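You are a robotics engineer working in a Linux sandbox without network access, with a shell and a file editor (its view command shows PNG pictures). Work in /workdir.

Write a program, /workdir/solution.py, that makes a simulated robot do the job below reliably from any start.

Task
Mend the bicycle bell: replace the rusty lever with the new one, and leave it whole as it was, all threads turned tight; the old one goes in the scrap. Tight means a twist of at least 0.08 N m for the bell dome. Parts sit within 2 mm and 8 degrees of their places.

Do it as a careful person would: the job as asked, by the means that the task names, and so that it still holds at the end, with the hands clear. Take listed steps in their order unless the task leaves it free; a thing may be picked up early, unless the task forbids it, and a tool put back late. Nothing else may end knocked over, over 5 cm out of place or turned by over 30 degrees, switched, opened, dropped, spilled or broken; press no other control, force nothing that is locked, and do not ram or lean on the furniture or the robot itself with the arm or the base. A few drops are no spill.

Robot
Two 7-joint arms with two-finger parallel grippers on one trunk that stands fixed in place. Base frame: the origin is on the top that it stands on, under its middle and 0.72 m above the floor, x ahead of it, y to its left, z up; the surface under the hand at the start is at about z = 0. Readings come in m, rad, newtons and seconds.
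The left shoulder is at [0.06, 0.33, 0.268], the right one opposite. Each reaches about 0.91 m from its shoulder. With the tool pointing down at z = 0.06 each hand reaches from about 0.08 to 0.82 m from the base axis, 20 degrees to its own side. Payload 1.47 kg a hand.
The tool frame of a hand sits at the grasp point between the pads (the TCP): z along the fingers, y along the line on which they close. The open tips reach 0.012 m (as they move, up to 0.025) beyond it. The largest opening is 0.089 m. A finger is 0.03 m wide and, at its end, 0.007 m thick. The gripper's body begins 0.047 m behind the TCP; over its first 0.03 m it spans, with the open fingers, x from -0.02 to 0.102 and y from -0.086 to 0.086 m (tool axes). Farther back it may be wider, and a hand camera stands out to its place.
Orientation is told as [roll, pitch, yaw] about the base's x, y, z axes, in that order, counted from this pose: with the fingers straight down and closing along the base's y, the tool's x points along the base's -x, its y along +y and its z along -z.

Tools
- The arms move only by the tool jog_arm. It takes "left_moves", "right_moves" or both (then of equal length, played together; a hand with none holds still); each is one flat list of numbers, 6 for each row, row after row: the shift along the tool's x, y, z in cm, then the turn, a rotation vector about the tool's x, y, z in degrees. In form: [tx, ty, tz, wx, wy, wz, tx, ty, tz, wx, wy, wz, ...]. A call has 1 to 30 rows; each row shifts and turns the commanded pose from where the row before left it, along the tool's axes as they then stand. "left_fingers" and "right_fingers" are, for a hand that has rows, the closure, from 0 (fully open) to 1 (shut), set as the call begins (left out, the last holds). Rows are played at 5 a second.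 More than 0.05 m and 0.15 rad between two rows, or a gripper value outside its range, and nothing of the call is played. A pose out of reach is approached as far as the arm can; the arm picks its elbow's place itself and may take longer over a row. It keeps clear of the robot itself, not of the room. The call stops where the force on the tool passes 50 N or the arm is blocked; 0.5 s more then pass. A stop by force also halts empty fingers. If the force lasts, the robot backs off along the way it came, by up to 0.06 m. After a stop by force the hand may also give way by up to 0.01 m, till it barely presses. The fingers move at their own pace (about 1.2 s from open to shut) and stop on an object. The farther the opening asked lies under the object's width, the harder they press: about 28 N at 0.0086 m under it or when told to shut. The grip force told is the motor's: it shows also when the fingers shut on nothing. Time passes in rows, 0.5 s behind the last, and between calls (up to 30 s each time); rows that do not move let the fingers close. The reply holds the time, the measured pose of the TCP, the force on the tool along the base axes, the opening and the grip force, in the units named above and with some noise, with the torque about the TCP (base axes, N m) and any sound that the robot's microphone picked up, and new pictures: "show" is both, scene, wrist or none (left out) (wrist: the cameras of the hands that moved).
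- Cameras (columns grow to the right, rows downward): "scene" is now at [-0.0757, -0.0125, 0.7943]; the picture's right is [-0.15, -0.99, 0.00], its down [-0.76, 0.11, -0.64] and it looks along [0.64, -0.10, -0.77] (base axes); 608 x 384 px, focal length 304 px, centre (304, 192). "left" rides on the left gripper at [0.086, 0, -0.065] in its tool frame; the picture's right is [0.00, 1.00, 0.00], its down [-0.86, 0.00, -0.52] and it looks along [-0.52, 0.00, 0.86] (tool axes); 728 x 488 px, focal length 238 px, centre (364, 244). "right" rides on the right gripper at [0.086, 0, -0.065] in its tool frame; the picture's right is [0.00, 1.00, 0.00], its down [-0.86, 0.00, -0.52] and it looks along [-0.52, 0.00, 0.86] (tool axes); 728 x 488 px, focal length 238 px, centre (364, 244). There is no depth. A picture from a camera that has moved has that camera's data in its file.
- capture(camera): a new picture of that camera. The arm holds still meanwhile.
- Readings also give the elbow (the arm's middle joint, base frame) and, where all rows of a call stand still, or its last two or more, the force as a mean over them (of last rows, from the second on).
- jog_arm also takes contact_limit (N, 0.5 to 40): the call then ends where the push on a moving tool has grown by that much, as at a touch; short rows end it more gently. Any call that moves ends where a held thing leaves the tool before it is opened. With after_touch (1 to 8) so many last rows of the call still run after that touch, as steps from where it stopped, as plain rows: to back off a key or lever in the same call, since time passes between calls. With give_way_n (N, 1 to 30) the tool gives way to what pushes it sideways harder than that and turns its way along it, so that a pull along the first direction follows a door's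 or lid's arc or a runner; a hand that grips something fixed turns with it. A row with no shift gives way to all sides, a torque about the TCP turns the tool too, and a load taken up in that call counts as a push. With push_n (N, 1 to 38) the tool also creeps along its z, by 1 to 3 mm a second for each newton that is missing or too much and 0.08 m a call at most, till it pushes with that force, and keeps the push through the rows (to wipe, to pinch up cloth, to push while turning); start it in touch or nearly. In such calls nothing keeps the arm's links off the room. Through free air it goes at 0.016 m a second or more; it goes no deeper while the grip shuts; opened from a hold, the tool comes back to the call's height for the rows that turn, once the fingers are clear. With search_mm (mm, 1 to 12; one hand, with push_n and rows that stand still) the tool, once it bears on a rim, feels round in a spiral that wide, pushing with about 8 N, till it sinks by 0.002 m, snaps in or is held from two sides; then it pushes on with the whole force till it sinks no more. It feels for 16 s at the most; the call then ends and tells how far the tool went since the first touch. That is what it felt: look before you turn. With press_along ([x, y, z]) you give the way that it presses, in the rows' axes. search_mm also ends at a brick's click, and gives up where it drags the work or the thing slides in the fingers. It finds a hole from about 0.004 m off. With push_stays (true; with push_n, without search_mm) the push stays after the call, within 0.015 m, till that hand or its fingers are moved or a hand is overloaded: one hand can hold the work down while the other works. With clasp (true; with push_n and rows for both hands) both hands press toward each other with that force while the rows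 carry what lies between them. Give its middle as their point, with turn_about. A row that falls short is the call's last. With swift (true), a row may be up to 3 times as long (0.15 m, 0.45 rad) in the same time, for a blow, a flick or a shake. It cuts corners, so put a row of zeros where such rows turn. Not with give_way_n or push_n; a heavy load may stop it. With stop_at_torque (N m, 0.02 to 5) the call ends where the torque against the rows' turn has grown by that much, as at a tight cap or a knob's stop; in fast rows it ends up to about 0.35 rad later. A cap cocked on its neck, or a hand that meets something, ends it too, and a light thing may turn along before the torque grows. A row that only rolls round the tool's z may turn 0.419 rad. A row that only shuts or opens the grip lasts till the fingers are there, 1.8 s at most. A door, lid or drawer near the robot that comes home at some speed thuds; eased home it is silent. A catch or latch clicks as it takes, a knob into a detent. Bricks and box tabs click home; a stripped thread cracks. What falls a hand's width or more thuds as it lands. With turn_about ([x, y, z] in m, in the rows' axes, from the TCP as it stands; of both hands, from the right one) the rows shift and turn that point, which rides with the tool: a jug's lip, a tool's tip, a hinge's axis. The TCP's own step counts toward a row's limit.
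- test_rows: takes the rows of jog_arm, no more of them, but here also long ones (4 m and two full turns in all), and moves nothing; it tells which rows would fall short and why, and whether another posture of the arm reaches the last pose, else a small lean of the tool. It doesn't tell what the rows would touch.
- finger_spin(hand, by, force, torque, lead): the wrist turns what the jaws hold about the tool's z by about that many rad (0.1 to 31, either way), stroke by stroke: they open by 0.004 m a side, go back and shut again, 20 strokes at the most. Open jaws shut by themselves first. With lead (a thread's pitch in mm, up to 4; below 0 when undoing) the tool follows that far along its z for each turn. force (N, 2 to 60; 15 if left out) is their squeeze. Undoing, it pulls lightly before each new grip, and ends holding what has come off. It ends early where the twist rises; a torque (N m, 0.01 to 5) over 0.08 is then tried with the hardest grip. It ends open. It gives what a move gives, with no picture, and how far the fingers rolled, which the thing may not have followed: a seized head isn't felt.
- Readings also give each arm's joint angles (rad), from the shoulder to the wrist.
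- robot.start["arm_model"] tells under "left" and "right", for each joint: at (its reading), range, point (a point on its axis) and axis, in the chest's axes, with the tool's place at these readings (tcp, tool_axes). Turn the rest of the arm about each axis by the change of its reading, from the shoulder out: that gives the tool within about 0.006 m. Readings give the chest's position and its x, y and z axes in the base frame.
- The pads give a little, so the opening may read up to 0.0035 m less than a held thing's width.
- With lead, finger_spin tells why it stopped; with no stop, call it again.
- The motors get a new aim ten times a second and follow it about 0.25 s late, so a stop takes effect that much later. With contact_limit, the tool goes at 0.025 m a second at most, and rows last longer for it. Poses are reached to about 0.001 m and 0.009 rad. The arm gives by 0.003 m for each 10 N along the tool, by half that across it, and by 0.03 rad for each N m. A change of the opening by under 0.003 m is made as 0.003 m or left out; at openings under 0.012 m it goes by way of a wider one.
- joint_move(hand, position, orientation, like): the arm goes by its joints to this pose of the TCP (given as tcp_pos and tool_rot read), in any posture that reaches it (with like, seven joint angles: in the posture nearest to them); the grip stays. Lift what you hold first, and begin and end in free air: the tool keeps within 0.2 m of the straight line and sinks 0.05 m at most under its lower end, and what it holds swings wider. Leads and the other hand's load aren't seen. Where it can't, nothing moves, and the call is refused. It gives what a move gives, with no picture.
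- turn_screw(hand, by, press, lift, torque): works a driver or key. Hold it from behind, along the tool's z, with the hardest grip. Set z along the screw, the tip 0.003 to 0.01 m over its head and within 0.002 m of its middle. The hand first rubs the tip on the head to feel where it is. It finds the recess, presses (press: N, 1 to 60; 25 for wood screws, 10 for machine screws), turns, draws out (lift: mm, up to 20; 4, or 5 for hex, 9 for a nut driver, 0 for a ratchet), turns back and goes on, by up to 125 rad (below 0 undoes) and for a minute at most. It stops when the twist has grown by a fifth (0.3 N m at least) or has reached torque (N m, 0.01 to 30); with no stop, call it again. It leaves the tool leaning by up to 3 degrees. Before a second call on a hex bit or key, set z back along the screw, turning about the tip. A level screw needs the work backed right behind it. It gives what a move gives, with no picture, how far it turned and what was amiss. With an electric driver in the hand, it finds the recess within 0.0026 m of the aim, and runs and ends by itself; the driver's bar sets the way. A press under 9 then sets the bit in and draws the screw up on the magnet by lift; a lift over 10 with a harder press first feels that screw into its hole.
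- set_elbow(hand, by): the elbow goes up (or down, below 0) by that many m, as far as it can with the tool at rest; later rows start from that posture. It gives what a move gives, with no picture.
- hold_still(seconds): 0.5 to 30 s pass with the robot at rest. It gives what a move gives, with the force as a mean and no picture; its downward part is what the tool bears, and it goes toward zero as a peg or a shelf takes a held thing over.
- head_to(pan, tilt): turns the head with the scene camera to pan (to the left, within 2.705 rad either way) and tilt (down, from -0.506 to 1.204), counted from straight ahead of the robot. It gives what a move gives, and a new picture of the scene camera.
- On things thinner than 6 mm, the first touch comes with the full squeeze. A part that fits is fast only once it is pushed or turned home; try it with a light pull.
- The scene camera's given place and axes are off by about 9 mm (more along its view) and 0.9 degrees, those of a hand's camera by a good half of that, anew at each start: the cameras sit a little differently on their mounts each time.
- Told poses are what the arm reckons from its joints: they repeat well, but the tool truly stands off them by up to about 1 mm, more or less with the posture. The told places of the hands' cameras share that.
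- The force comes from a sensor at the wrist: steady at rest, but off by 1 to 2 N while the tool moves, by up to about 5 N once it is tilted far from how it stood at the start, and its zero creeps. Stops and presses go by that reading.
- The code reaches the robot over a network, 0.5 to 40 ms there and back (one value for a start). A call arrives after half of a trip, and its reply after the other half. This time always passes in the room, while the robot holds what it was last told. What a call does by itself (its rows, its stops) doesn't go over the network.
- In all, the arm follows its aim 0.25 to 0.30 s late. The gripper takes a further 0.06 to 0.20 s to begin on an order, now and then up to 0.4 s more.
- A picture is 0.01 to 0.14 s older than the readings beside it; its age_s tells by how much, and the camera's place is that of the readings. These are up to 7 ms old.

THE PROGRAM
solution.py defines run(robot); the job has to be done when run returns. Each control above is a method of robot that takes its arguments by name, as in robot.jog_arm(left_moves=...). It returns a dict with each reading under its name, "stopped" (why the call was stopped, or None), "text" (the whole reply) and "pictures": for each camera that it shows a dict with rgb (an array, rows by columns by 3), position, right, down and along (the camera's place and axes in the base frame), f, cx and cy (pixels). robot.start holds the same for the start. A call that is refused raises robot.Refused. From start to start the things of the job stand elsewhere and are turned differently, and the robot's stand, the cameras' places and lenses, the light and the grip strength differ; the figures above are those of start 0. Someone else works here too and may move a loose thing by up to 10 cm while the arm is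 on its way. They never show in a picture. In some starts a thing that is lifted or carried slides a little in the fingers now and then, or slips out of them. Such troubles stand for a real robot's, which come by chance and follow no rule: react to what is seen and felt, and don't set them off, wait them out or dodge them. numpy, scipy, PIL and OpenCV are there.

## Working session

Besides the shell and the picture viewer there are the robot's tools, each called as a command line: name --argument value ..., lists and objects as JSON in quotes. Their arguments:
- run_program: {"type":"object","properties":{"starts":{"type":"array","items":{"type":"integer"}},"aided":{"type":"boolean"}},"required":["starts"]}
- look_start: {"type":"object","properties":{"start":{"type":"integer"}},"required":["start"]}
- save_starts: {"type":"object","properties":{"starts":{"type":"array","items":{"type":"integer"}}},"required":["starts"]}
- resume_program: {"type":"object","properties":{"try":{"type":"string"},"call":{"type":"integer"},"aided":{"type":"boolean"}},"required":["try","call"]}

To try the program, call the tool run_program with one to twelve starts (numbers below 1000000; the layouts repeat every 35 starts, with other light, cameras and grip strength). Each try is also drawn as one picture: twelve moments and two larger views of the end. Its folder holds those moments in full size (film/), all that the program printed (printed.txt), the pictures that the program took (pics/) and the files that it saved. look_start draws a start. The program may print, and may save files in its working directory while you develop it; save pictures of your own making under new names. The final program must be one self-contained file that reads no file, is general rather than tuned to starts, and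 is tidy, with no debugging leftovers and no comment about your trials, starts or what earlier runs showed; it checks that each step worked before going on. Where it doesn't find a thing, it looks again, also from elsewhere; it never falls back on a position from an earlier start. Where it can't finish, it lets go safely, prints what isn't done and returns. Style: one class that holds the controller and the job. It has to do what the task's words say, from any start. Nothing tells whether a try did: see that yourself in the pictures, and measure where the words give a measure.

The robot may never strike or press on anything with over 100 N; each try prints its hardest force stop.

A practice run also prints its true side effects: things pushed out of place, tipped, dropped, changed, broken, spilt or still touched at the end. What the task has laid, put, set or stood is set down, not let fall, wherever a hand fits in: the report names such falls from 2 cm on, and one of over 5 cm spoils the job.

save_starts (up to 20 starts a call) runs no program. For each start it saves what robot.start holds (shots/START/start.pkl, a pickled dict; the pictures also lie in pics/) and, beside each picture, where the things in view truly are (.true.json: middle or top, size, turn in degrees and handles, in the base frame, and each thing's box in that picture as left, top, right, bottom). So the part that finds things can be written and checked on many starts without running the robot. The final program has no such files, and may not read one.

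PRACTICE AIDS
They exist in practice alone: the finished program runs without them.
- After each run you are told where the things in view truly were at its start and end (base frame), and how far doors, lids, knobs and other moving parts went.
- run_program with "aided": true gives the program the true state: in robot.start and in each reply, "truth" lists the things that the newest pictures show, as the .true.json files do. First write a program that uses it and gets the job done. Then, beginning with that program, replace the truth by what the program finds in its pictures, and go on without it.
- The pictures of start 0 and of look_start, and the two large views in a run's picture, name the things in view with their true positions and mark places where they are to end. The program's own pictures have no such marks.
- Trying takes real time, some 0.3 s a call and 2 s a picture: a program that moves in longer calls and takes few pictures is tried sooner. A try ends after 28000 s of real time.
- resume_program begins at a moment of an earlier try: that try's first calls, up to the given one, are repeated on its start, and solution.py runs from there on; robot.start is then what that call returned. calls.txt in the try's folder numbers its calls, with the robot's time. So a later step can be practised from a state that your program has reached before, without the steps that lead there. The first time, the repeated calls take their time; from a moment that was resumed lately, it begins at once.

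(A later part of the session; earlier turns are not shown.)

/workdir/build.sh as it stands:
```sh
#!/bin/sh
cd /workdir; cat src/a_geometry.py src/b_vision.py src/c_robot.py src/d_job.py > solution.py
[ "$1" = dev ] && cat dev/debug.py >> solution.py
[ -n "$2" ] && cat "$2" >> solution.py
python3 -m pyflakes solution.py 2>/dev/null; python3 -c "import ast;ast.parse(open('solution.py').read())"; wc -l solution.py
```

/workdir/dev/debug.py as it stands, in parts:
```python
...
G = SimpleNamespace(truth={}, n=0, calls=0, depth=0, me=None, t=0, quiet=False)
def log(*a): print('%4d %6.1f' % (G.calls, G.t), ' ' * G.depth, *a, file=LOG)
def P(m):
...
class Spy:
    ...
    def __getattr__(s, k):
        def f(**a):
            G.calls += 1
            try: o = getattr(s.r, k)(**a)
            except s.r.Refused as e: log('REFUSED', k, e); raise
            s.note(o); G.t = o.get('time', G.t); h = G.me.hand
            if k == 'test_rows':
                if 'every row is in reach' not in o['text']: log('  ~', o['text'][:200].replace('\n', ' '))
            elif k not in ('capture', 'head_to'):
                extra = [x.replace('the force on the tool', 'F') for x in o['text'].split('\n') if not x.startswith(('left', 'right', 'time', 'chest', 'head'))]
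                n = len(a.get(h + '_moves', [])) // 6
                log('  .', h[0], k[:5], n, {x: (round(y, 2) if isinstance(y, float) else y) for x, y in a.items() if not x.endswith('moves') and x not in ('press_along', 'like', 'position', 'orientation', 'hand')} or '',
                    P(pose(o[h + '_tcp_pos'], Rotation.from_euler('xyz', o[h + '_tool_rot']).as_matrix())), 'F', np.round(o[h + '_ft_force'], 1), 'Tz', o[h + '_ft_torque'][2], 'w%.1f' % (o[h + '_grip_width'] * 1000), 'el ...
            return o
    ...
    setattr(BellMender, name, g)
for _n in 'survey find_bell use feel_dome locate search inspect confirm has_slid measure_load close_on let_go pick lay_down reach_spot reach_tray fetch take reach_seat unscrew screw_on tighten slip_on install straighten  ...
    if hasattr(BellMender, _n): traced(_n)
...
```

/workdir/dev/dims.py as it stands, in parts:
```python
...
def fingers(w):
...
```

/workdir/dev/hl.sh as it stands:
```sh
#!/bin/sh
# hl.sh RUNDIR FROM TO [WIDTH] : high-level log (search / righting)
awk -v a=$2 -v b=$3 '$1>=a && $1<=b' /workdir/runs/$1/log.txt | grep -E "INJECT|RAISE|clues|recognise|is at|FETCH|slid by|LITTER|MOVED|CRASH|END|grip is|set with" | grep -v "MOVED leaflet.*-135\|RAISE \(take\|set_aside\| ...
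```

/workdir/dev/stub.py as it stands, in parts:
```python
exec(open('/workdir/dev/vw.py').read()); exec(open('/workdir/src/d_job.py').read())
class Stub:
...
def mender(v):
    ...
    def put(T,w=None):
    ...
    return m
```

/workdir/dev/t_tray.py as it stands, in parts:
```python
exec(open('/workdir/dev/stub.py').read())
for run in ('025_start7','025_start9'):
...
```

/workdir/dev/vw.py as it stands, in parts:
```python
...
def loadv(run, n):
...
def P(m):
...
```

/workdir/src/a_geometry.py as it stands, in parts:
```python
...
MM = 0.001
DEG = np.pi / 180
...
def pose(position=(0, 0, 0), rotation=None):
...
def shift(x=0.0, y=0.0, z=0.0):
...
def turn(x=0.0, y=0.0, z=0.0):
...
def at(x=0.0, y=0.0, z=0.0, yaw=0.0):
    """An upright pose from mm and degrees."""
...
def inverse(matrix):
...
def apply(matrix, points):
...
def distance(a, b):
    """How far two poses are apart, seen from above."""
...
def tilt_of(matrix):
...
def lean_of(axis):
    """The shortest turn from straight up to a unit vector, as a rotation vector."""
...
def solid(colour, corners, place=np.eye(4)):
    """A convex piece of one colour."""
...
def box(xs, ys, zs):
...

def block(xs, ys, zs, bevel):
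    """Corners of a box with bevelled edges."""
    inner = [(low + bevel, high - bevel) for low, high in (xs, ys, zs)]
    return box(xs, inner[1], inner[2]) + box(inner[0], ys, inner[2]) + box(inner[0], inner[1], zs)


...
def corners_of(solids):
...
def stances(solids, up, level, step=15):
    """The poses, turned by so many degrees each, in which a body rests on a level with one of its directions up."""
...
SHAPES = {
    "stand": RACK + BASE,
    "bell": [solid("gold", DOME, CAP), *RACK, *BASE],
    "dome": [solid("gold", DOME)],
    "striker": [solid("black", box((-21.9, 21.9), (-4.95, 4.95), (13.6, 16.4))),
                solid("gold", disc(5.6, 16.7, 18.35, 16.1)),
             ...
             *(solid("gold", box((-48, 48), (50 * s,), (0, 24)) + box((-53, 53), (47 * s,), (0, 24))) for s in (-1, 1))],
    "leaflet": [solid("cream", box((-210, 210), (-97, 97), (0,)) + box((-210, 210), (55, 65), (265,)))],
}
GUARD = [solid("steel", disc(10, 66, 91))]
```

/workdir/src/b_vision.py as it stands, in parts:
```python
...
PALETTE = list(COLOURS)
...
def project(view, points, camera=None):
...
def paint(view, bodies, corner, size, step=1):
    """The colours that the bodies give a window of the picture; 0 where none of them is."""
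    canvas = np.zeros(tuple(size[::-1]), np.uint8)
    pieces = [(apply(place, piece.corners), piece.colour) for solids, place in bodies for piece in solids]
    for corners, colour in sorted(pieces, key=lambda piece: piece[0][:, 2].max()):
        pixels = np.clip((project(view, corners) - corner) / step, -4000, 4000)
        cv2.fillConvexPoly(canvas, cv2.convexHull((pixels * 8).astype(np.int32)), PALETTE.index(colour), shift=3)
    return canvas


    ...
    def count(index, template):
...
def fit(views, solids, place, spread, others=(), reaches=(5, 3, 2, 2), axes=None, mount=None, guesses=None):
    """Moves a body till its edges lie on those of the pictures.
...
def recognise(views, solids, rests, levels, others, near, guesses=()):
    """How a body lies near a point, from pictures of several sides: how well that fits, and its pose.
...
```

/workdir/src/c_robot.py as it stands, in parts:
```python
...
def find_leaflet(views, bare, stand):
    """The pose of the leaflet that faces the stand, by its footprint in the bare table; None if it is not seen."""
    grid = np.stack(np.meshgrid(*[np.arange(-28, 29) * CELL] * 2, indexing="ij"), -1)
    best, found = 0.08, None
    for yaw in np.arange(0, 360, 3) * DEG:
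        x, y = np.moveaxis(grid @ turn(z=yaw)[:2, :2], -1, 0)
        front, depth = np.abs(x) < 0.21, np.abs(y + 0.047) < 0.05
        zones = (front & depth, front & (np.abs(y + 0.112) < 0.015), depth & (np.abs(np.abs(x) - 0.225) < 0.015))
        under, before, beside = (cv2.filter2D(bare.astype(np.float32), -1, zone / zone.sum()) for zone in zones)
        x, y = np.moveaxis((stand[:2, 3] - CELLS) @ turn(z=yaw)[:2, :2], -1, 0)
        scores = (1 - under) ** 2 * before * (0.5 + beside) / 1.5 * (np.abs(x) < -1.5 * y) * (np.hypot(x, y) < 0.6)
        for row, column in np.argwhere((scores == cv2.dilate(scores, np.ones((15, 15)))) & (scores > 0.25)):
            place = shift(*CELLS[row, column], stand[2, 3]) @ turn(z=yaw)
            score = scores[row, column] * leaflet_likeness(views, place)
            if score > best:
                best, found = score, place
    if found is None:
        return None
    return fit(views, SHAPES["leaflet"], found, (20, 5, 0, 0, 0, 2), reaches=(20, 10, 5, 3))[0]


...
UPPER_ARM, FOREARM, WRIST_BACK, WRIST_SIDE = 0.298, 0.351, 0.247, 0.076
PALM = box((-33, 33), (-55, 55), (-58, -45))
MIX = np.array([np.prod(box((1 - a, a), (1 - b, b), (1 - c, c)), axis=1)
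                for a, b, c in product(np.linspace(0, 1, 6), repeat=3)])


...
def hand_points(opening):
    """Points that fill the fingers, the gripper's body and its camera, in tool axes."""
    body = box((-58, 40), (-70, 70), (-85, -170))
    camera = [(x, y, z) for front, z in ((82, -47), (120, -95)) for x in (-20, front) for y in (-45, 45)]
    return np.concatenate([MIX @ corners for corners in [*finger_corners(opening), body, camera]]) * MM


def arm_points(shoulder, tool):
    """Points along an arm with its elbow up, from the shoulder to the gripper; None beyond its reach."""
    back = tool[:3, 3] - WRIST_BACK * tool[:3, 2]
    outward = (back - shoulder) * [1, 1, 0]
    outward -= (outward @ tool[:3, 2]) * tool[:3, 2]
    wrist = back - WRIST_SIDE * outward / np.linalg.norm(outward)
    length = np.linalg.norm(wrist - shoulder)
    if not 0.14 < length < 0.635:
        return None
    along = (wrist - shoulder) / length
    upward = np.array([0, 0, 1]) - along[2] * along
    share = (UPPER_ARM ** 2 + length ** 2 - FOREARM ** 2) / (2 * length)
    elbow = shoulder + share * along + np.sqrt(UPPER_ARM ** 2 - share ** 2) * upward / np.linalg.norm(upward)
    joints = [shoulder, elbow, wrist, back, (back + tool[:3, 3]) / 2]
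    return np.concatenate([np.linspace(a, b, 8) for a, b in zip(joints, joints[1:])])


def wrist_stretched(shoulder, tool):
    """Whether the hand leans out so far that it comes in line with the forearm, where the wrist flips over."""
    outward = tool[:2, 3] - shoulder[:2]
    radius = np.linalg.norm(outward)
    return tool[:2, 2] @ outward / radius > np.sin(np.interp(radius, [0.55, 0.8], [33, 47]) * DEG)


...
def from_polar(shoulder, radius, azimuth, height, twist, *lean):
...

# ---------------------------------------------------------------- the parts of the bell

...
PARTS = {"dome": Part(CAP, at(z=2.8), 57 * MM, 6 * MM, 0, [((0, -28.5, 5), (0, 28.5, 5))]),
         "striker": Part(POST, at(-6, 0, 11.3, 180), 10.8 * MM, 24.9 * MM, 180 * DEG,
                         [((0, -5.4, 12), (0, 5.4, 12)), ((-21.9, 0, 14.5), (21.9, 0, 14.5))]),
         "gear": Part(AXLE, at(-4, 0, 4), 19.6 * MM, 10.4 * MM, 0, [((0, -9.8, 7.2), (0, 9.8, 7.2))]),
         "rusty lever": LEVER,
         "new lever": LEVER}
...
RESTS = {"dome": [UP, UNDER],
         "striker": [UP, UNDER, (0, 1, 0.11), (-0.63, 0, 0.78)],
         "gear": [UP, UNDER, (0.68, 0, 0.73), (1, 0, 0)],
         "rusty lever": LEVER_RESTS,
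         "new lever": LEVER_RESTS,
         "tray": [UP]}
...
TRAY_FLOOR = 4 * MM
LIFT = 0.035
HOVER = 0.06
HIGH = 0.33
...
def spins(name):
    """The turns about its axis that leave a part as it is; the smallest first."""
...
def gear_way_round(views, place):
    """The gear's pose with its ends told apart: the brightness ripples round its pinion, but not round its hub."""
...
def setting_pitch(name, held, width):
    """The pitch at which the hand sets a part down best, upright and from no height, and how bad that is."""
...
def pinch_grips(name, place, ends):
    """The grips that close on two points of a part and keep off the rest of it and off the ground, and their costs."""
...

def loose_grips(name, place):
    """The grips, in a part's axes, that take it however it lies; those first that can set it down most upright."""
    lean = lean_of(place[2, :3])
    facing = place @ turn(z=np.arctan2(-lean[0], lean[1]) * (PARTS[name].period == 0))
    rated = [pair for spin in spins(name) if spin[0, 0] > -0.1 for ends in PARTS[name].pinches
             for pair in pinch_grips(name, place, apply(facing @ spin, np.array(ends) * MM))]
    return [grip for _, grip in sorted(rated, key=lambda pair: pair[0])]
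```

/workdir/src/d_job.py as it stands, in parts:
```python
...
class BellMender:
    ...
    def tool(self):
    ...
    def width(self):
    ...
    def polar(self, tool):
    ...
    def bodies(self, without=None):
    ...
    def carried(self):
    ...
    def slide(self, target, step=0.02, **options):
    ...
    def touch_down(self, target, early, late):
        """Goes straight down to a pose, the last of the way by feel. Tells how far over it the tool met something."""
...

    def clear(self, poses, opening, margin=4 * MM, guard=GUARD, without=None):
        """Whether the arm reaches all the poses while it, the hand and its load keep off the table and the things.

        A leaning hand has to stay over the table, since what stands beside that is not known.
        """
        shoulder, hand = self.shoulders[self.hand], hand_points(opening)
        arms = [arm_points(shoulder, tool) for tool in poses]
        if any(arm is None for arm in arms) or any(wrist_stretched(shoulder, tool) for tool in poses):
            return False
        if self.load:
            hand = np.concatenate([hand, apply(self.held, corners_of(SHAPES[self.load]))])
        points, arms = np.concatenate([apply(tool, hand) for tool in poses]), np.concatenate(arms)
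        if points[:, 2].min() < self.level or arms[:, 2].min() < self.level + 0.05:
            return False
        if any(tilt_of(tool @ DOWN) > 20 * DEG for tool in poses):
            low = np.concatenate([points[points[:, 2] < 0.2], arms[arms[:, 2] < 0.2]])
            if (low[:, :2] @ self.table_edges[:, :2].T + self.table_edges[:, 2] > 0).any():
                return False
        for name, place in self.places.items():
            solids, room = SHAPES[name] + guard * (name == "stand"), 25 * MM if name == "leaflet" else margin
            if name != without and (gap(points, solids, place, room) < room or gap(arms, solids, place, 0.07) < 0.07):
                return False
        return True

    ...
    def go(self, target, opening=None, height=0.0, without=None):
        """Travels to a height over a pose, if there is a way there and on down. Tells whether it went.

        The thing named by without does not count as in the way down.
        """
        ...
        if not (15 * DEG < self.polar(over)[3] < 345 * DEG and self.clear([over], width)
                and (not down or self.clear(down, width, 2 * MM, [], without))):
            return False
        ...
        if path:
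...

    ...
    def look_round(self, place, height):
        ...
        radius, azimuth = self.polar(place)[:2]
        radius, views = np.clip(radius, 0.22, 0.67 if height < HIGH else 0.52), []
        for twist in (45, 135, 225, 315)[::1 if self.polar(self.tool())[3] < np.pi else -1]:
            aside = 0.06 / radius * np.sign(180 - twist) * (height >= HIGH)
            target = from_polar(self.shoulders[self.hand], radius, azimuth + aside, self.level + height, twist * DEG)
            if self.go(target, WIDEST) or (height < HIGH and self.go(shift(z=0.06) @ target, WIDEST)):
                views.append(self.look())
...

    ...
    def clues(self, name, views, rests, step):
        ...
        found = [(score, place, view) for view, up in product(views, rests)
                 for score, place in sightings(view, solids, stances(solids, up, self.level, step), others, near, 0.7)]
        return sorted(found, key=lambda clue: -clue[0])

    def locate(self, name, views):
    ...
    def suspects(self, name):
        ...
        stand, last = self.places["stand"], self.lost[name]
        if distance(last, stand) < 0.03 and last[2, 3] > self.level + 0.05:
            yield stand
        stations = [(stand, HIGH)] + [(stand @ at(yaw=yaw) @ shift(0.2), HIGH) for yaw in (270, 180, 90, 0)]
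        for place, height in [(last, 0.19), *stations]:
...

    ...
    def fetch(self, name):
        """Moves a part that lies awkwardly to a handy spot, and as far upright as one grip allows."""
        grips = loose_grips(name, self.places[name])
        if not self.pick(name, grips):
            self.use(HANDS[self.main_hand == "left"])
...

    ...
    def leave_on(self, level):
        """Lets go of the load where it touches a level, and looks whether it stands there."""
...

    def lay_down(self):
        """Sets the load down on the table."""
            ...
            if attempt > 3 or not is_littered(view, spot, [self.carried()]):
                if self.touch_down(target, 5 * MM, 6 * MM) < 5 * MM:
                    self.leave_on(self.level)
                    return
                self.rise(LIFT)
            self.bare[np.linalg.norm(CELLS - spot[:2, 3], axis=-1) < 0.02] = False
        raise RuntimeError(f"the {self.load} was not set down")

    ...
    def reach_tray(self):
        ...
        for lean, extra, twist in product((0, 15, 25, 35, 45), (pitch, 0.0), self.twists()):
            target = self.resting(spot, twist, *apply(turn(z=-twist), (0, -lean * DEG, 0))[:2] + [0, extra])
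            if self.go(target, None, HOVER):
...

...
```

View /workdir/view/a.png

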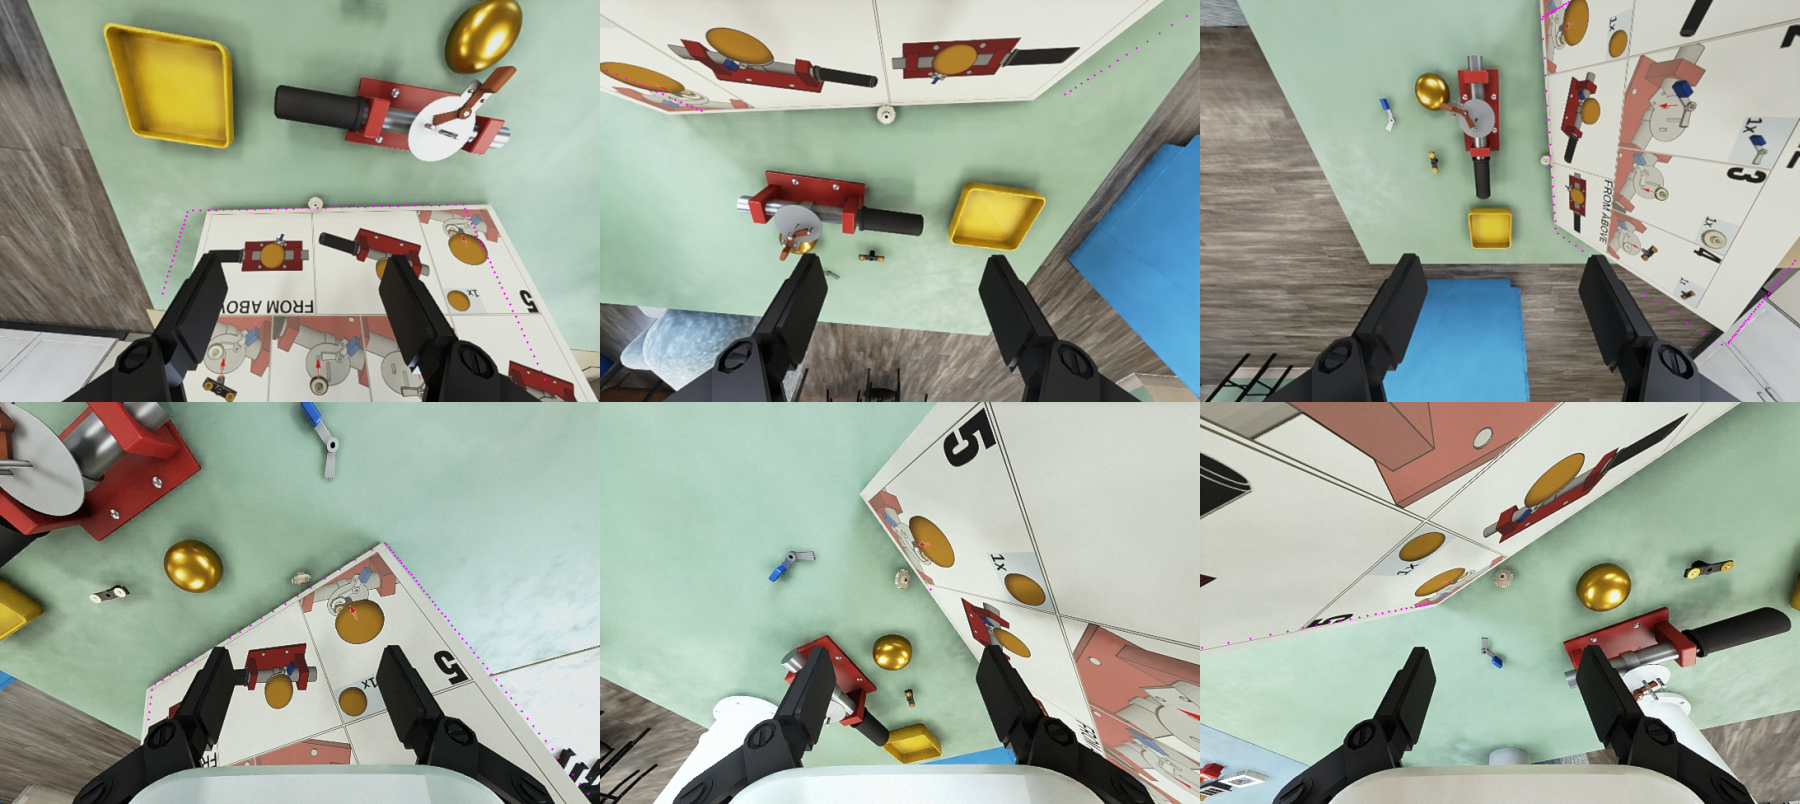

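```bash
cd /workdir; cat > dev/ed.py <<'E'
A,V,R,J='/workdir/src/a_geometry.py','/workdir/src/b_vision.py','/workdir/src/c_robot.py','/workdir/src/d_job.py'
def sub(f,a,b):
    s=open(f).read(); assert s.count(a)==1,(f,s.count(a),a); open(f,'w').write(s.replace(a,b))
E
python3 - <<'E'
exec(open('/workdir/dev/ed.py').read())
sub(A,'''def block(xs, ys, zs, bevel):''','''def fill(corners):
    """Points all over a body with eight corners, ordered like those of a box."""
    return np.array([np.prod(box((1 - a, a), (1 - b, b), (1 - c, c)), axis=1) @ corners
                     for a, b, c in product(np.linspace(0, 1, 6), repeat=3)])


def block(xs, ys, zs, bevel):''') if False else None
sub(R,'''MIX = np.array([np.prod(box((1 - a, a), (1 - b, b), (1 - c, c)), axis=1)
                for a, b, c in product(np.linspace(0, 1, 6), repeat=3)])
''','')
sub(A,'''def block(xs, ys, zs, bevel):''','''# Applied to the eight corners of a box, this gives points all over it.
FILL = np.array([np.prod(box((1 - a, a), (1 - b, b), (1 - c, c)), axis=1)
                 for a, b, c in product(np.linspace(0, 1, 6), repeat=3)])


def block(xs, ys, zs, bevel):''')
sub(R,"MIX @ corners","FILL @ corners")
sub(A,'''[solid("cream", box((-210, 210), (-97, 97), (0,)) + box((-210, 210), (55, 65), (265,)))]''','''[solid("cream", FILL @ (box((-210, 210), (-97, 97), (0,)) + box((-210, 210), (55, 65), (265,))))]''')
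sub(V,'''        pixels = np.clip((project(view, corners) - corner) / step, -4000, 4000)
        cv2.fillConvexPoly(canvas, cv2.convexHull((pixels * 8).astype(np.int32)), PALETTE.index(colour), shift=3)
''','''        ahead = corners[(corners - view.camera[:3, 3]) @ view.camera[:3, 2] > 0.02]
        if len(ahead):
            pixels = (project(view, ahead) - corner) / step
            cv2.fillConvexPoly(canvas, cv2.convexHull((pixels * 8).astype(np.int32)), PALETTE.index(colour), shift=3)
''')
sub(R,'''    return fit(views, SHAPES["leaflet"], found, (20, 5, 0, 0, 0, 2), reaches=(20, 10, 5, 3))[0]''','''    fits = [fit(views, SHAPES["leaflet"], found @ at(x), (20, 5, 0, 0, 0, 2), reaches=(20, 10, 5, 3)) for x in (0, -25, 25)]
    return max(fits, key=lambda result: result[1])[0]''')
# rough grips
sub(R,'''def loose_grips(name, place):
    """The grips, in a part's axes, that take it however it lies; those first that can set it down most upright."""
    lean = lean_of(place[2, :3])
    facing = place @ turn(z=np.arctan2(-lean[0], lean[1]) * (PARTS[name].period == 0))
    rated = [pair for spin in spins(name) if spin[0, 0] > -0.1 for ends in PARTS[name].pinches
             for pair in pinch_grips(name, place, apply(facing @ spin, np.array(ends) * MM))]
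    return [grip for _, grip in sorted(rated, key=lambda pair: pair[0])]''','''def loose_grips(name, place):
    """The grips, in a part's axes, that take it however it lies.

    Those come first that can set it down most upright, and those last that just close on its outermost points.
    """
    lean, corners = lean_of(place[2, :3]), apply(place, corners_of(SHAPES[name]))
    facing = place @ turn(z=np.arctan2(-lean[0], lean[1]) * (PARTS[name].period == 0))
    firm = [apply(facing @ spin, np.array(ends) * MM)
            for spin in spins(name) if spin[0, 0] > -0.1 for ends in PARTS[name].pinches]
    rough = [span_of(corners, at(yaw=yaw)[:3, 0]) for yaw in range(0, 180, 20)]
    for pinches in (firm, rough):
        rated = [pair for ends in pinches for pair in pinch_grips(name, place, ends)]
        yield from (grip for _, grip in sorted(rated, key=lambda pair: pair[0]))''')
sub(R,'''def loose_grips(name, place):''','''def span_of(corners, direction):
    """Where two faces that close along a level direction meet a body, as points straight across from each other."""
    along = corners @ direction
    middle = np.mean([corners[np.abs(along - end) < 0.5 * MM].mean(0) for end in (along.min(), along.max())], 0)
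    return middle + np.outer((-0.5, 0.5), direction) * np.ptp(along)


def loose_grips(name, place):''')
sub(J,'''        grips = loose_grips(name, self.places[name])
''','''        grips = list(loose_grips(name, self.places[name]))
''')
sub(J,'''            solids, room = SHAPES[name] + guard * (name == "stand"), 25 * MM if name == "leaflet" else margin
''','''            solids, room = SHAPES[name] + GUARD * (name == "stand" and not near), 2 * MM if near else ROOM.get(name, 4 * MM)
''')
sub(J,'''    def clear(self, poses, opening, margin=4 * MM, guard=GUARD, without=None):
        """Whether the arm reaches all the poses while it, the hand and its load keep off the table and the things.

        A leaning hand has to stay over the table, since what stands beside that is not known.
''','''    def clear(self, poses, opening, near=False, without=None):
        """Whether the arm reaches all the poses while it, the hand and its load keep off the table and the things.

        With near, they may come close. A leaning hand has to stay over the table, as it is not known what is beside that.
''')
sub(J,"self.clear(down, width, 2 * MM, [], without)","self.clear(down, width, True, without)")
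sub(J,'''            low = np.concatenate([points[points[:, 2] < 0.2], arms[arms[:, 2] < 0.2]])
            if (low[:, :2] @ self.table_edges[:, :2].T + self.table_edges[:, 2] > 0).any():
                return False
''','''            if not all(self.over_table(body[body[:, 2] < 0.2]) for body in (points, arms)):
                return False
''')
sub(J,'''    def clear(self, poses''','''    def over_table(self, points):
        return (points[..., :2] @ self.table_edges[:, :2].T + self.table_edges[:, 2] <= 0).all()

    def clear(self, poses''')
sub(R,'''LIFT = 0.035''','''ROOM = {"leaflet": 25 * MM}
LIFT = 0.035''')
sub(J,'''stances(solids, up, self.level, step), others, near, 0.7)]
''','''stances(solids, up, self.level, step), others, near, 0.7)
                 if self.over_table(place[:3, 3])]
''')
sub(J,'''        radius, views = np.clip(radius, 0.22, 0.67 if height < HIGH else 0.52), []
        for twist in (45, 135, 225, 315)[::1 if self.polar(self.tool())[3] < np.pi else -1]:
            aside = 0.06 / radius * np.sign(180 - twist) * (height >= HIGH)
            target = from_polar(self.shoulders[self.hand], radius, azimuth + aside, self.level + height, twist * DEG)
''','''        radius, views = np.clip(radius, 0.22, 0.78 if height < 0.12 else 0.67 if height < HIGH else 0.52), []
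        for twist in np.array([45, 135, 225, 315])[::1 if self.polar(self.tool())[3] < np.pi else -1] * DEG:
            aside = 0.06 / radius * np.sign(np.pi - twist) * (height >= HIGH)
            lean = outward(np.interp(radius, [0.67, 0.78], [0, 27]) * DEG, twist)
            target = from_polar(self.shoulders[self.hand], radius, azimuth + aside, self.level + height, twist, *lean)
''')
sub(J,"*apply(turn(z=-twist), (0, -lean * DEG, 0))[:2] + [0, extra])","*outward(lean * DEG, twist) + [0, extra])")
sub(R,'''# ---------------------------------------------------------------- the parts of the bell''','''def outward(lean, twist):
    """The roll and the pitch with which the fingers point away from the shoulder."""
    return apply(turn(z=-twist), (0, -lean, 0))[:2]


# ---------------------------------------------------------------- the parts of the bell''')
sub(R,'''    outward = (back - shoulder) * [1, 1, 0]
    outward -= (outward @ tool[:3, 2]) * tool[:3, 2]
    wrist = back - WRIST_SIDE * outward / np.linalg.norm(outward)''','''    away = (back - shoulder) * [1, 1, 0]
    away -= (away @ tool[:3, 2]) * tool[:3, 2]
    wrist = back - WRIST_SIDE * away / np.linalg.norm(away)''')
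sub(R,'''    outward = tool[:2, 3] - shoulder[:2]
    radius = np.linalg.norm(outward)
    return tool[:2, 2] @ outward / radius''','''    away = tool[:2, 3] - shoulder[:2]
    radius = np.linalg.norm(away)
    return tool[:2, 2] @ away / radius''')
sub(J,'''        if distance(last, stand) < 0.03 and last[2, 3] > self.level + 0.05:
            yield stand
''','''        if last[2, 3] < self.level + 0.04:
            yield last
        elif distance(last, stand) < 0.03:
            yield stand
''')
sub(J,'''                if self.touch_down(target, 5 * MM, 6 * MM) < 5 * MM:
                    self.leave_on(self.level)
''','''                if self.touch_down(target, 5 * MM, 6 * MM) < 5 * MM:
                    if self.load == "dome" and 35 * DEG < tilt_of(self.carried()[1]) < 85 * DEG:
                        self.tip_over()
                    self.leave_on(self.level)
''')
sub(J,'''    def lay_down(self):''','''    def tip_over(self):
        """Presses the rim of the leaning dome on the table and draws it along, which turns it between the fingers."""
        start, back = self.tool(), self.carried()[1][:3, 2] * [-1, -1, 0]
        step = pose(back / np.linalg.norm(back) * 0.01)
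        for _ in range(6):
            onward = step @ self.tool()
            if onward[2, 3] > start[2, 3] - 5 * MM and self.clear([shift(z=7 * MM) @ onward], self.width()):
                self.slide(onward, 1 * MM, push_n=9, press_along=(-start[2, :3]).tolist())

    def lay_down(self):''')
E
./build.sh dev; cat > dev/t1.py <<'E'
exec(open('/workdir/dev/stub.py').read())
import time
for run,n in (('027_start3',45),):
    v=loadv(run,n); m=mender(v); m.table_edges=np.array([[0,0,-1.]])
    V=[loadv(run,k) for k in range(42,46)]
    s,p=recognise(V,SHAPES['gear'],RESTS['gear'],[v.level],m.bodies(),np.array([.44,-.2])); print(s,P(p))
    m.places['gear']=p=gear_way_round(V,p); print(P(p),tilt_of(p)/DEG)
    t=time.time(); G=list(loose_grips('gear',p)); print(len(G),time.time()-t)
    T0=m.tool(); k=0
    for i,g in enumerate(G):
        m.put(T0)
        if m.go(p@g.tool,g.opening,HOVER,'gear'):
            k+=1
            if k<6 or k%20==0: print(i,P(p@g.tool),g.width,setting_pitch('gear',inverse(g.tool),g.width)[1])
    print(k,time.time()-t)
E
python3 dev/t1.py
```

```text
1692 solution.py
0.8535031847133758 (440.3 -200.4 2.7 y168.2 t43.0)
(440.3 -200.4 2.7 y168.2 t43.0) 42.969085763146886
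664 0.2227919101715088
21 (441.2 -200.6 28.7 y-11.8 t0.0) 0.019600000000000006 7.492030326041367
35 (437.2 -199.8 28.7 y-11.8 t0.0) 0.019600000000000006 9.05080527003948
36 (439.5 -200.2 29.2 y168.2 t15.0) 0.019600000000000006 7.374784281099695
39 (434.3 -199.2 28.7 y-11.8 t0.0) 0.019600000000000006 10.481065676251662
44 (435.5 -199.4 29.2 y168.2 t15.0) 0.019600000000000006 8.766071645400206
236 (439.5 -202.4 29.1 y-170.0 t15.0) 0.021099587310902307 21.26617741509939
558 (432.2 -193.9 26.8 y150.0 t58.0) 0.02120796586532616 38.069367645469256
47 5.956830739974976
```

```bash
cd /workdir; python3 - <<'E'
s=open('dev/debug.py').read()
s=s.replace("            G.calls += 1\n","            G.calls += 1\n            if G.calls > CAP_CALLS: raise KeyError('too many calls')\n")
s=s.replace("def log(*a)","CAP_CALLS = 1100\ndef log(*a)")
s=s.replace("lay_down reach_spot","lay_down tip_over reach_spot")
open('dev/debug.py','w').write(s)
E
./build.sh dev dev/x_slip.py
```

```text
1715 solution.py
```

run_program --starts '[3,6,7,10]' --aided true

```text
start 3: the program ran to its end; ended at 734 s after 480 calls; force stops 0; side effects: none; picture: runs/033_start3/film.png
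truly, at the start (base frame, m): new lever middle [0.344, -0.133, 0.007], turned -54.0 degrees; bell dome middle [0.28, -0.3, 0.084], turned -90.0 degrees; rusty lever middle [0.252, -0.294, 0.073], turned -90.0 degrees; bikebell scrap top [0.29, -0.56, 0.004], turned -90.0 degrees; leaflet middle [0.573, -0.303, 0.133], turned -82.0 degrees; scrap middle [0.29, -0.56, 0.012], turned -90.0 degrees
truly, at the end (base frame, m): 
INJECT striker
Mishap: the striker slipped out of the fingers.
Mishap: neither hand gets at the striker.
Mishap: neither hand gets at the striker.
Mishap: neither hand gets at the striker.
Mishap: neither hand gets at the striker.
Mishap: neither hand gets at the striker.
Mishap: neither hand gets at the striker.
Mishap: neither hand gets at the striker.
Mishap: neither hand gets at the striker.
Mishap: neither hand gets at the striker.
Not done: take the striker off; take the gear off; put the rusty lever in the scrap; fit the new lever; fit the gear; fit the striker; set the striker straight; screw the dome on tight; set the new lever straight

start 6: the program ran to its end; ended at 813 s after 536 calls; force stops 0; side effects: none; picture: runs/033_start6/film.png
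truly, at the start (base frame, m): new lever middle [0.632, 0.147, 0.007], turned -18.0 degrees; bell dome middle [0.509, 0.269, 0.084], turned 45.0 degrees; rusty lever middle [0.525, 0.245, 0.073], turned 45.0 degrees; bikebell scrap top [0.686, 0.46, 0.004], turned 45.0 degrees; leaflet middle [0.368, 0.444, 0.133], turned 55.0 degrees; scrap middle [0.686, 0.46, 0.012], turned 45.0 degrees
truly, at the end (base frame, m): new lever middle [0.618, 0.128, 0.007], turned -104.0 degrees; striker middle [0.641, 0.261, 0.009], turned 47.0 degrees; bell dome middle [0.573, 0.164, 0.013], turned 84.0 degrees; bikebell scrap top [0.686, 0.46, 0.004], turned 45.0 degrees; scrap middle [0.686, 0.46, 0.012], turned 45.0 degrees; leaflet middle [0.368, 0.444, 0.133], turned 55.0 degrees
INJECT dome
Mishap: the dome slipped out of the fingers.
INJECT gear
Mishap: the gear slipped out of the fingers.
Mishap: the fingers did not get hold of the new lever.
Mishap: the fingers did not get hold of the new lever.
Mishap: the fingers did not get hold of the new lever.
Mishap: the fingers did not get hold of the new lever.
Mishap: the fingers did not get hold of the new lever.
Mishap: the fingers did not get hold of the new lever.
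Mishap: the fingers did not get hold of the new lever.
Mishap: the fingers did not get hold of the new lever.
Mishap: the fingers did not get hold of the new lever.
Mishap: the fingers did not get hold of the new lever.
Not done: fit the new lever; fit the gear; fit the striker; set the striker straight; screw the dome on tight; set the new lever straight

start 7: the program ran to its end; ended at 601 s after 432 calls; force stops 0; side effects: none; picture: runs/033_start7/film.png
truly, at the start (base frame, m): new lever middle [0.587, -0.165, 0.007], turned 2.0 degrees; bell dome middle [0.55, -0.07, 0.084], turned 0.0 degrees; rusty lever middle [0.544, -0.098, 0.073], turned 0.0 degrees; bikebell scrap top [0.81, -0.06, 0.004], turned 0.0 degrees; leaflet middle [0.644, 0.253, 0.133], turned 8.0 degrees
truly, at the end (base frame, m): new lever middle [0.544, -0.098, 0.073], turned 0.0 degrees; bell dome middle [0.55, -0.07, 0.084], turned 85.0 degrees; rusty lever middle [0.813, -0.06, 0.011], turned -12.0 degrees; bikebell scrap top [0.81, -0.06, 0.004], turned 0.0 degrees; scrap middle [0.81, -0.06, 0.012], turned 0.0 degrees; leaflet middle [0.644, 0.253, 0.133], turned 8.0 degrees
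INJECT dome
Mishap: the dome slipped out of the fingers.
INJECT gear
Mishap: the gear slipped out of the fingers.
INJECT dome
Mishap: the dome slipped out of the fingers.
The bell is mended and the rusty lever is in the scrap.

start 10: the program ran to its end; ended at 1584 s after 1100 calls; force stops 0; side effects: bikebell lever old was dropped, not set down; picture: runs/033_start10/film.png
truly, at the start (base frame, m): new lever middle [0.522, 0.028, 0.007], turned -62.0 degrees; bell dome middle [0.55, -0.07, 0.084], turned 0.0 degrees; rusty lever middle [0.544, -0.098, 0.073], turned 0.0 degrees; bikebell scrap top [0.81, -0.06, 0.004], turned 0.0 degrees; leaflet middle [0.638, 0.235, 0.133], turned -7.0 degrees
truly, at the end (base frame, m): new lever middle [0.544, -0.098, 0.073], turned -1.0 degrees; double gear middle [0.565, -0.074, 0.072], turned 6.0 degrees; striker middle [0.642, -0.166, 0.005], turned 16.0 degrees; bell dome middle [0.539, -0.18, 0.013], turned 26.0 degrees; rusty lever middle [0.803, -0.051, 0.011], turned -30.0 degrees; bikebell scrap top [0.81, -0.06, 0.004], turned 0.0 degrees; scrap middle [0.81, -0.06, 0.012], turned 0.0 degrees; leaflet middle [0.638, 0.235, 0.133], turned -7.0 degrees
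INJECT dome
Mishap: the dome slipped out of the fingers.
INJECT rusty lever
Mishap: the rusty lever slipped out of the fingers.
Mishap: neither hand gets at the rusty lever.
Mishap: the fingers did not get hold of the striker.
INJECT striker
Mishap: the striker slipped out of the fingers.
Mishap: the striker is not where it was.
Mishap: the striker is not where it was.
Mishap: the striker is not where it was.
CRASH KeyError('too many calls')
```

```bash
cd /workdir; echo "== 3"; sh dev/hl.sh 033_start3 100 230 170; echo "== 6"; sh dev/hl.sh 033_start6 90 400 170; echo "== 10"; sh dev/hl.sh 033_start10 170 700 170
```

```text
== 3
116 INJECT striker (316 -332 100 y-98 t0)
117 MOVED striker [0.316,-0.333,0.11] -98 0 -> [0.325,-0.259,0.01] 77 179
119 RAISE reach_spot the striker slipped out of the fingers
142 clues striker 0.63(320 -261 17 y90 t0) 0.40(-66 -83 2 y-120 t38) 0.26(64 -690 2 y-150 t38) TRUE [0.325,-0.259,0.01] y77 t179
158 recognise [17,18,19,20] 0.87 (324 -259 17 y77 t0)
158 is at (324 -259 17 y77 t0) tilt 180 mid (324 -259 8 y0 t0) False TRUE [0.325,-0.259,0.01] y77 t179
158 FETCH striker
196 recognise [24,25,26,27] 0.89 (323 -259 17 y78 t0)
196 is at (323 -259 17 y78 t0) tilt 180 mid (323 -259 8 y0 t0) False TRUE [0.325,-0.259,0.01] y77 t179
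196 FETCH striker
== 6
90 MOVED bell dome [0.509,0.268,0.086] 46 0 -> [0.508,0.269,0.09] 46 0
93 INJECT dome (535 187 110 y-73 t0)
94 MOVED bell dome [0.535,0.188,0.125] 37 0 -> [0.577,0.157,0.013] 78 0
96 RAISE reach_spot the dome slipped out of the fingers
117 clues dome 0.80(577 156 -0 y0 t0) 0.23(651 481 -0 y0 t0) TRUE [0.577,0.157,0.013] y78 t0
132 recognise [13,14,15,16] 0.94 (576 156 -0 y14 t0)
132 is at (576 156 -0 y-76 t0) tilt 0 mid (576 156 12 y0 t0) False TRUE [0.577,0.157,0.013] y78 t0
159 INJECT gear (538 401 101 y-131 t0)
160 MOVED double gear [0.539,0.401,0.108] 60 1 -> [0.627,0.424,0.007] -126 43
161 MOVED double gear [0.627,0.424,0.007] -126 43 -> [0.627,0.425,0.007] -135 45
162 RAISE reach_spot the gear slipped out of the fingers
183 clues gear 0.84(624 421 2 y-120 t43) 0.62(653 263 10 y-120 t90) 0.51(462 267 2 y120 t43) TRUE [0.627,0.425,0.007] y-135 t45
198 recognise [25,26,27,28] 0.80 (623 421 2 y-134 t43)
198 is at (623 421 2 y-130 t43) tilt 43 mid (627 425 7 y0 t0) False TRUE [0.627,0.425,0.007] y-135 t45
198 FETCH gear
213 MOVED double gear [0.481,0.121,0.015] -117 2 -> [0.476,0.119,0.006] -122 0
250 FETCH new lever
259 MOVED new lever [0.632,0.147,0.007] -18 0 -> [0.631,0.143,0.007] -26 0
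259 RAISE close_on the fingers did not get hold of the new lever
283 recognise [39,40,41,42] 0.88 (632 153 -0 y-135 t0)
283 is at (632 153 -0 y-135 t0) tilt 0 mid (630 142 6 y0 t0) False TRUE [0.631,0.143,0.007] y-26 t0
283 FETCH new lever
290 MOVED new lever [0.631,0.143,0.007] -26 0 -> [0.63,0.138,0.007] -45 0
290 RAISE close_on the fingers did not get hold of the new lever
314 recognise [44,45,46,47] 0.91 (634 147 -0 y-154 t0)
314 is at (634 147 -0 y-154 t0) tilt 0 mid (629 140 6 y0 t0) False TRUE [0.63,0.138,0.007] y-45 t0
314 FETCH new lever
321 MOVED new lever [0.63,0.138,0.007] -45 0 -> [0.628,0.134,0.007] -55 0
321 RAISE close_on the fingers did not get hold of the new lever
345 recognise [49,50,51,52] 0.85 (634 142 -0 y-164 t0)
345 is at (634 142 -0 y-164 t0) tilt 0 mid (627 137 6 y0 t0) False TRUE [0.628,0.134,0.007] y-55 t0
345 FETCH new lever
352 MOVED new lever [0.628,0.134,0.007] -55 0 -> [0.625,0.131,0.007] -60 0
352 RAISE close_on the fingers did not get hold of the new lever
376 recognise [54,55,56,57] 0.83 (632 139 -0 y-168 t0)
376 is at (632 139 -0 y-168 t0) tilt 0 mid (624 133 6 y0 t0) False TRUE [0.625,0.132,0.007] y-59 t0
376 FETCH new lever
383 MOVED new lever [0.625,0.132,0.007] -59 0 -> [0.621,0.129,0.007] -79 0
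383 MOVED bell dome [0.577,0.157,0.013] 78 0 -> [0.574,0.162,0.013] 82 0
383 RAISE close_on the fingers did not get hold of the new lever
== 10
210 MOVED rusty lever [0.543,-0.099,0.074] -9 17 -> [0.545,-0.098,0.074] 1 10
227 MOVED rusty lever [0.545,-0.098,0.074] 1 10 -> [0.544,-0.098,0.073] 1 1
230 INJECT rusty lever (782 -50 109 y-111 t21)
231 MOVED rusty lever [0.783,-0.062,0.116] -5 22 -> [0.803,-0.051,0.011] -30 0
233 RAISE reach_tray the rusty lever slipped out of the fingers
254 clues rusty lever 0.59(509 167 22 y-70 t90) 0.56(415 222 22 y-70 t90) 0.56(790 -49 4 y30 t90) TRUE [0.803,-0.051,0.011] y-30 t0
259 recognise [37] 0.64 (541 180 7 y31 t16)
259 is at (541 180 7 y31 t16) tilt 163 mid (529 180 8 y0 t0) False TRUE [0.803,-0.051,0.011] y-30 t0
259 FETCH rusty lever
283 recognise [] 0.00 None
299 clues rusty lever 0.65(774 179 22 y-10 t90) 0.53(420 209 22 y-70 t90) 0.49(426 159 22 y49 t90) TRUE [0.803,-0.051,0.011] y-30 t0
314 recognise [46,47,48,49] 0.00 None
314 recognise [] 0.00 None
329 recognise [50,51,52,53] 0.04 (544 -85 65 y-120 t0)
343 clues rusty lever 0.52(514 179 22 y-100 t90) 0.50(436 206 22 y-100 t90) 0.43(791 -42 22 y-160 t90) TRUE [0.803,-0.051,0.011] y-30 t0
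357 clues rusty lever 0.42(789 -50 4 y30 t90) 0.38(436 219 22 y-100 t90) 0.37(506 169 22 y-70 t90) TRUE [0.803,-0.051,0.011] y-30 t0
371 clues rusty lever 0.66(435 191 22 y-100 t90) 0.57(783 -42 22 y-160 t90) 0.39(524 174 22 y-130 t90) TRUE [0.803,-0.051,0.011] y-30 t0
389 recognise [66,67,68,69] 0.97 (806 -39 3 y-140 t0)
389 is at (806 -39 3 y-140 t0) tilt 0 mid (803 -49 10 y0 t0) False TRUE [0.803,-0.051,0.011] y-30 t0
431 MOVED striker [0.64,-0.159,0.009] -12 0 -> [0.637,-0.216,0.012] -26 161
433 RAISE close_on the fingers did not get hold of the striker
456 recognise [79,80,81,82] 0.00 None
471 clues striker 0.63(634 -247 18 y0 t0) 0.37(365 -424 18 y0 t0) 0.33(-117 28 18 y60 t0) TRUE [0.637,-0.216,0.012] y-26 t161
486 recognise [87,88,89,90] 0.94 (633 -246 18 y169 t0)
486 is at (633 -246 18 y169 t0) tilt 180 mid (633 -246 9 y0 t0) False TRUE [0.637,-0.216,0.012] y-26 t161
486 FETCH striker
492 MOVED striker [0.637,-0.216,0.012] -26 161 -> [0.633,-0.248,0.009] -11 180
497 INJECT striker (642 -174 64 y111 t84)
498 MOVED striker [0.64,-0.166,0.066] 106 85 -> [0.598,-0.163,0.005] -23 84
500 RAISE reach_spot the striker slipped out of the fingers
521 clues striker 0.53(593 -171 4 y150 t83) 0.38(366 -425 18 y0 t0) 0.32(598 -424 18 y0 t0) TRUE [0.598,-0.163,0.005] y-23 t84
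536 recognise [96,97,98,99] 0.81 (594 -171 4 y156 t83)
536 is at (594 -171 4 y156 t83) tilt 84 mid (600 -159 6 y0 t0) False TRUE [0.598,-0.163,0.005] y-23 t84
536 FETCH striker
552 MOVED striker [0.64,-0.162,0.01] 16 27 -> [0.642,-0.167,0.005] 17 84
582 recognise [104,105,106,107] 0.85 (644 -175 4 y-163 t83)
582 is at (644 -175 4 y-163 t83) tilt 84 mid (640 -164 6 y0 t0) False TRUE [0.642,-0.167,0.005] y17 t84
582 FETCH striker
595 MOVED striker [0.64,-0.162,0.01] 16 27 -> [0.641,-0.162,0.005] 17 84
615 recognise [111,112,113,114] 0.87 (644 -170 4 y-163 t83)
615 is at (644 -170 4 y-163 t83) tilt 84 mid (639 -159 6 y0 t0) False TRUE [0.641,-0.162,0.005] y17 t84
615 FETCH striker
631 MOVED striker [0.64,-0.162,0.01] 17 27 -> [0.642,-0.166,0.005] 7 84
651 recognise [118,119,120,121] 0.88 (642 -174 4 y-173 t83)
651 is at (642 -174 4 y-173 t83) tilt 84 mid (641 -164 6 y0 t0) False TRUE [0.642,-0.166,0.005] y7 t84
651 FETCH striker
667 MOVED striker [0.64,-0.163,0.01] 17 26 -> [0.641,-0.167,0.005] 16 84
697 recognise [126,127,128,129] 0.85 (643 -175 4 y-163 t83)
697 is at (643 -175 4 y-163 t83) tilt 84 mid (639 -164 6 y0 t0) False TRUE [0.641,-0.167,0.005] y16 t84
697 FETCH striker
```

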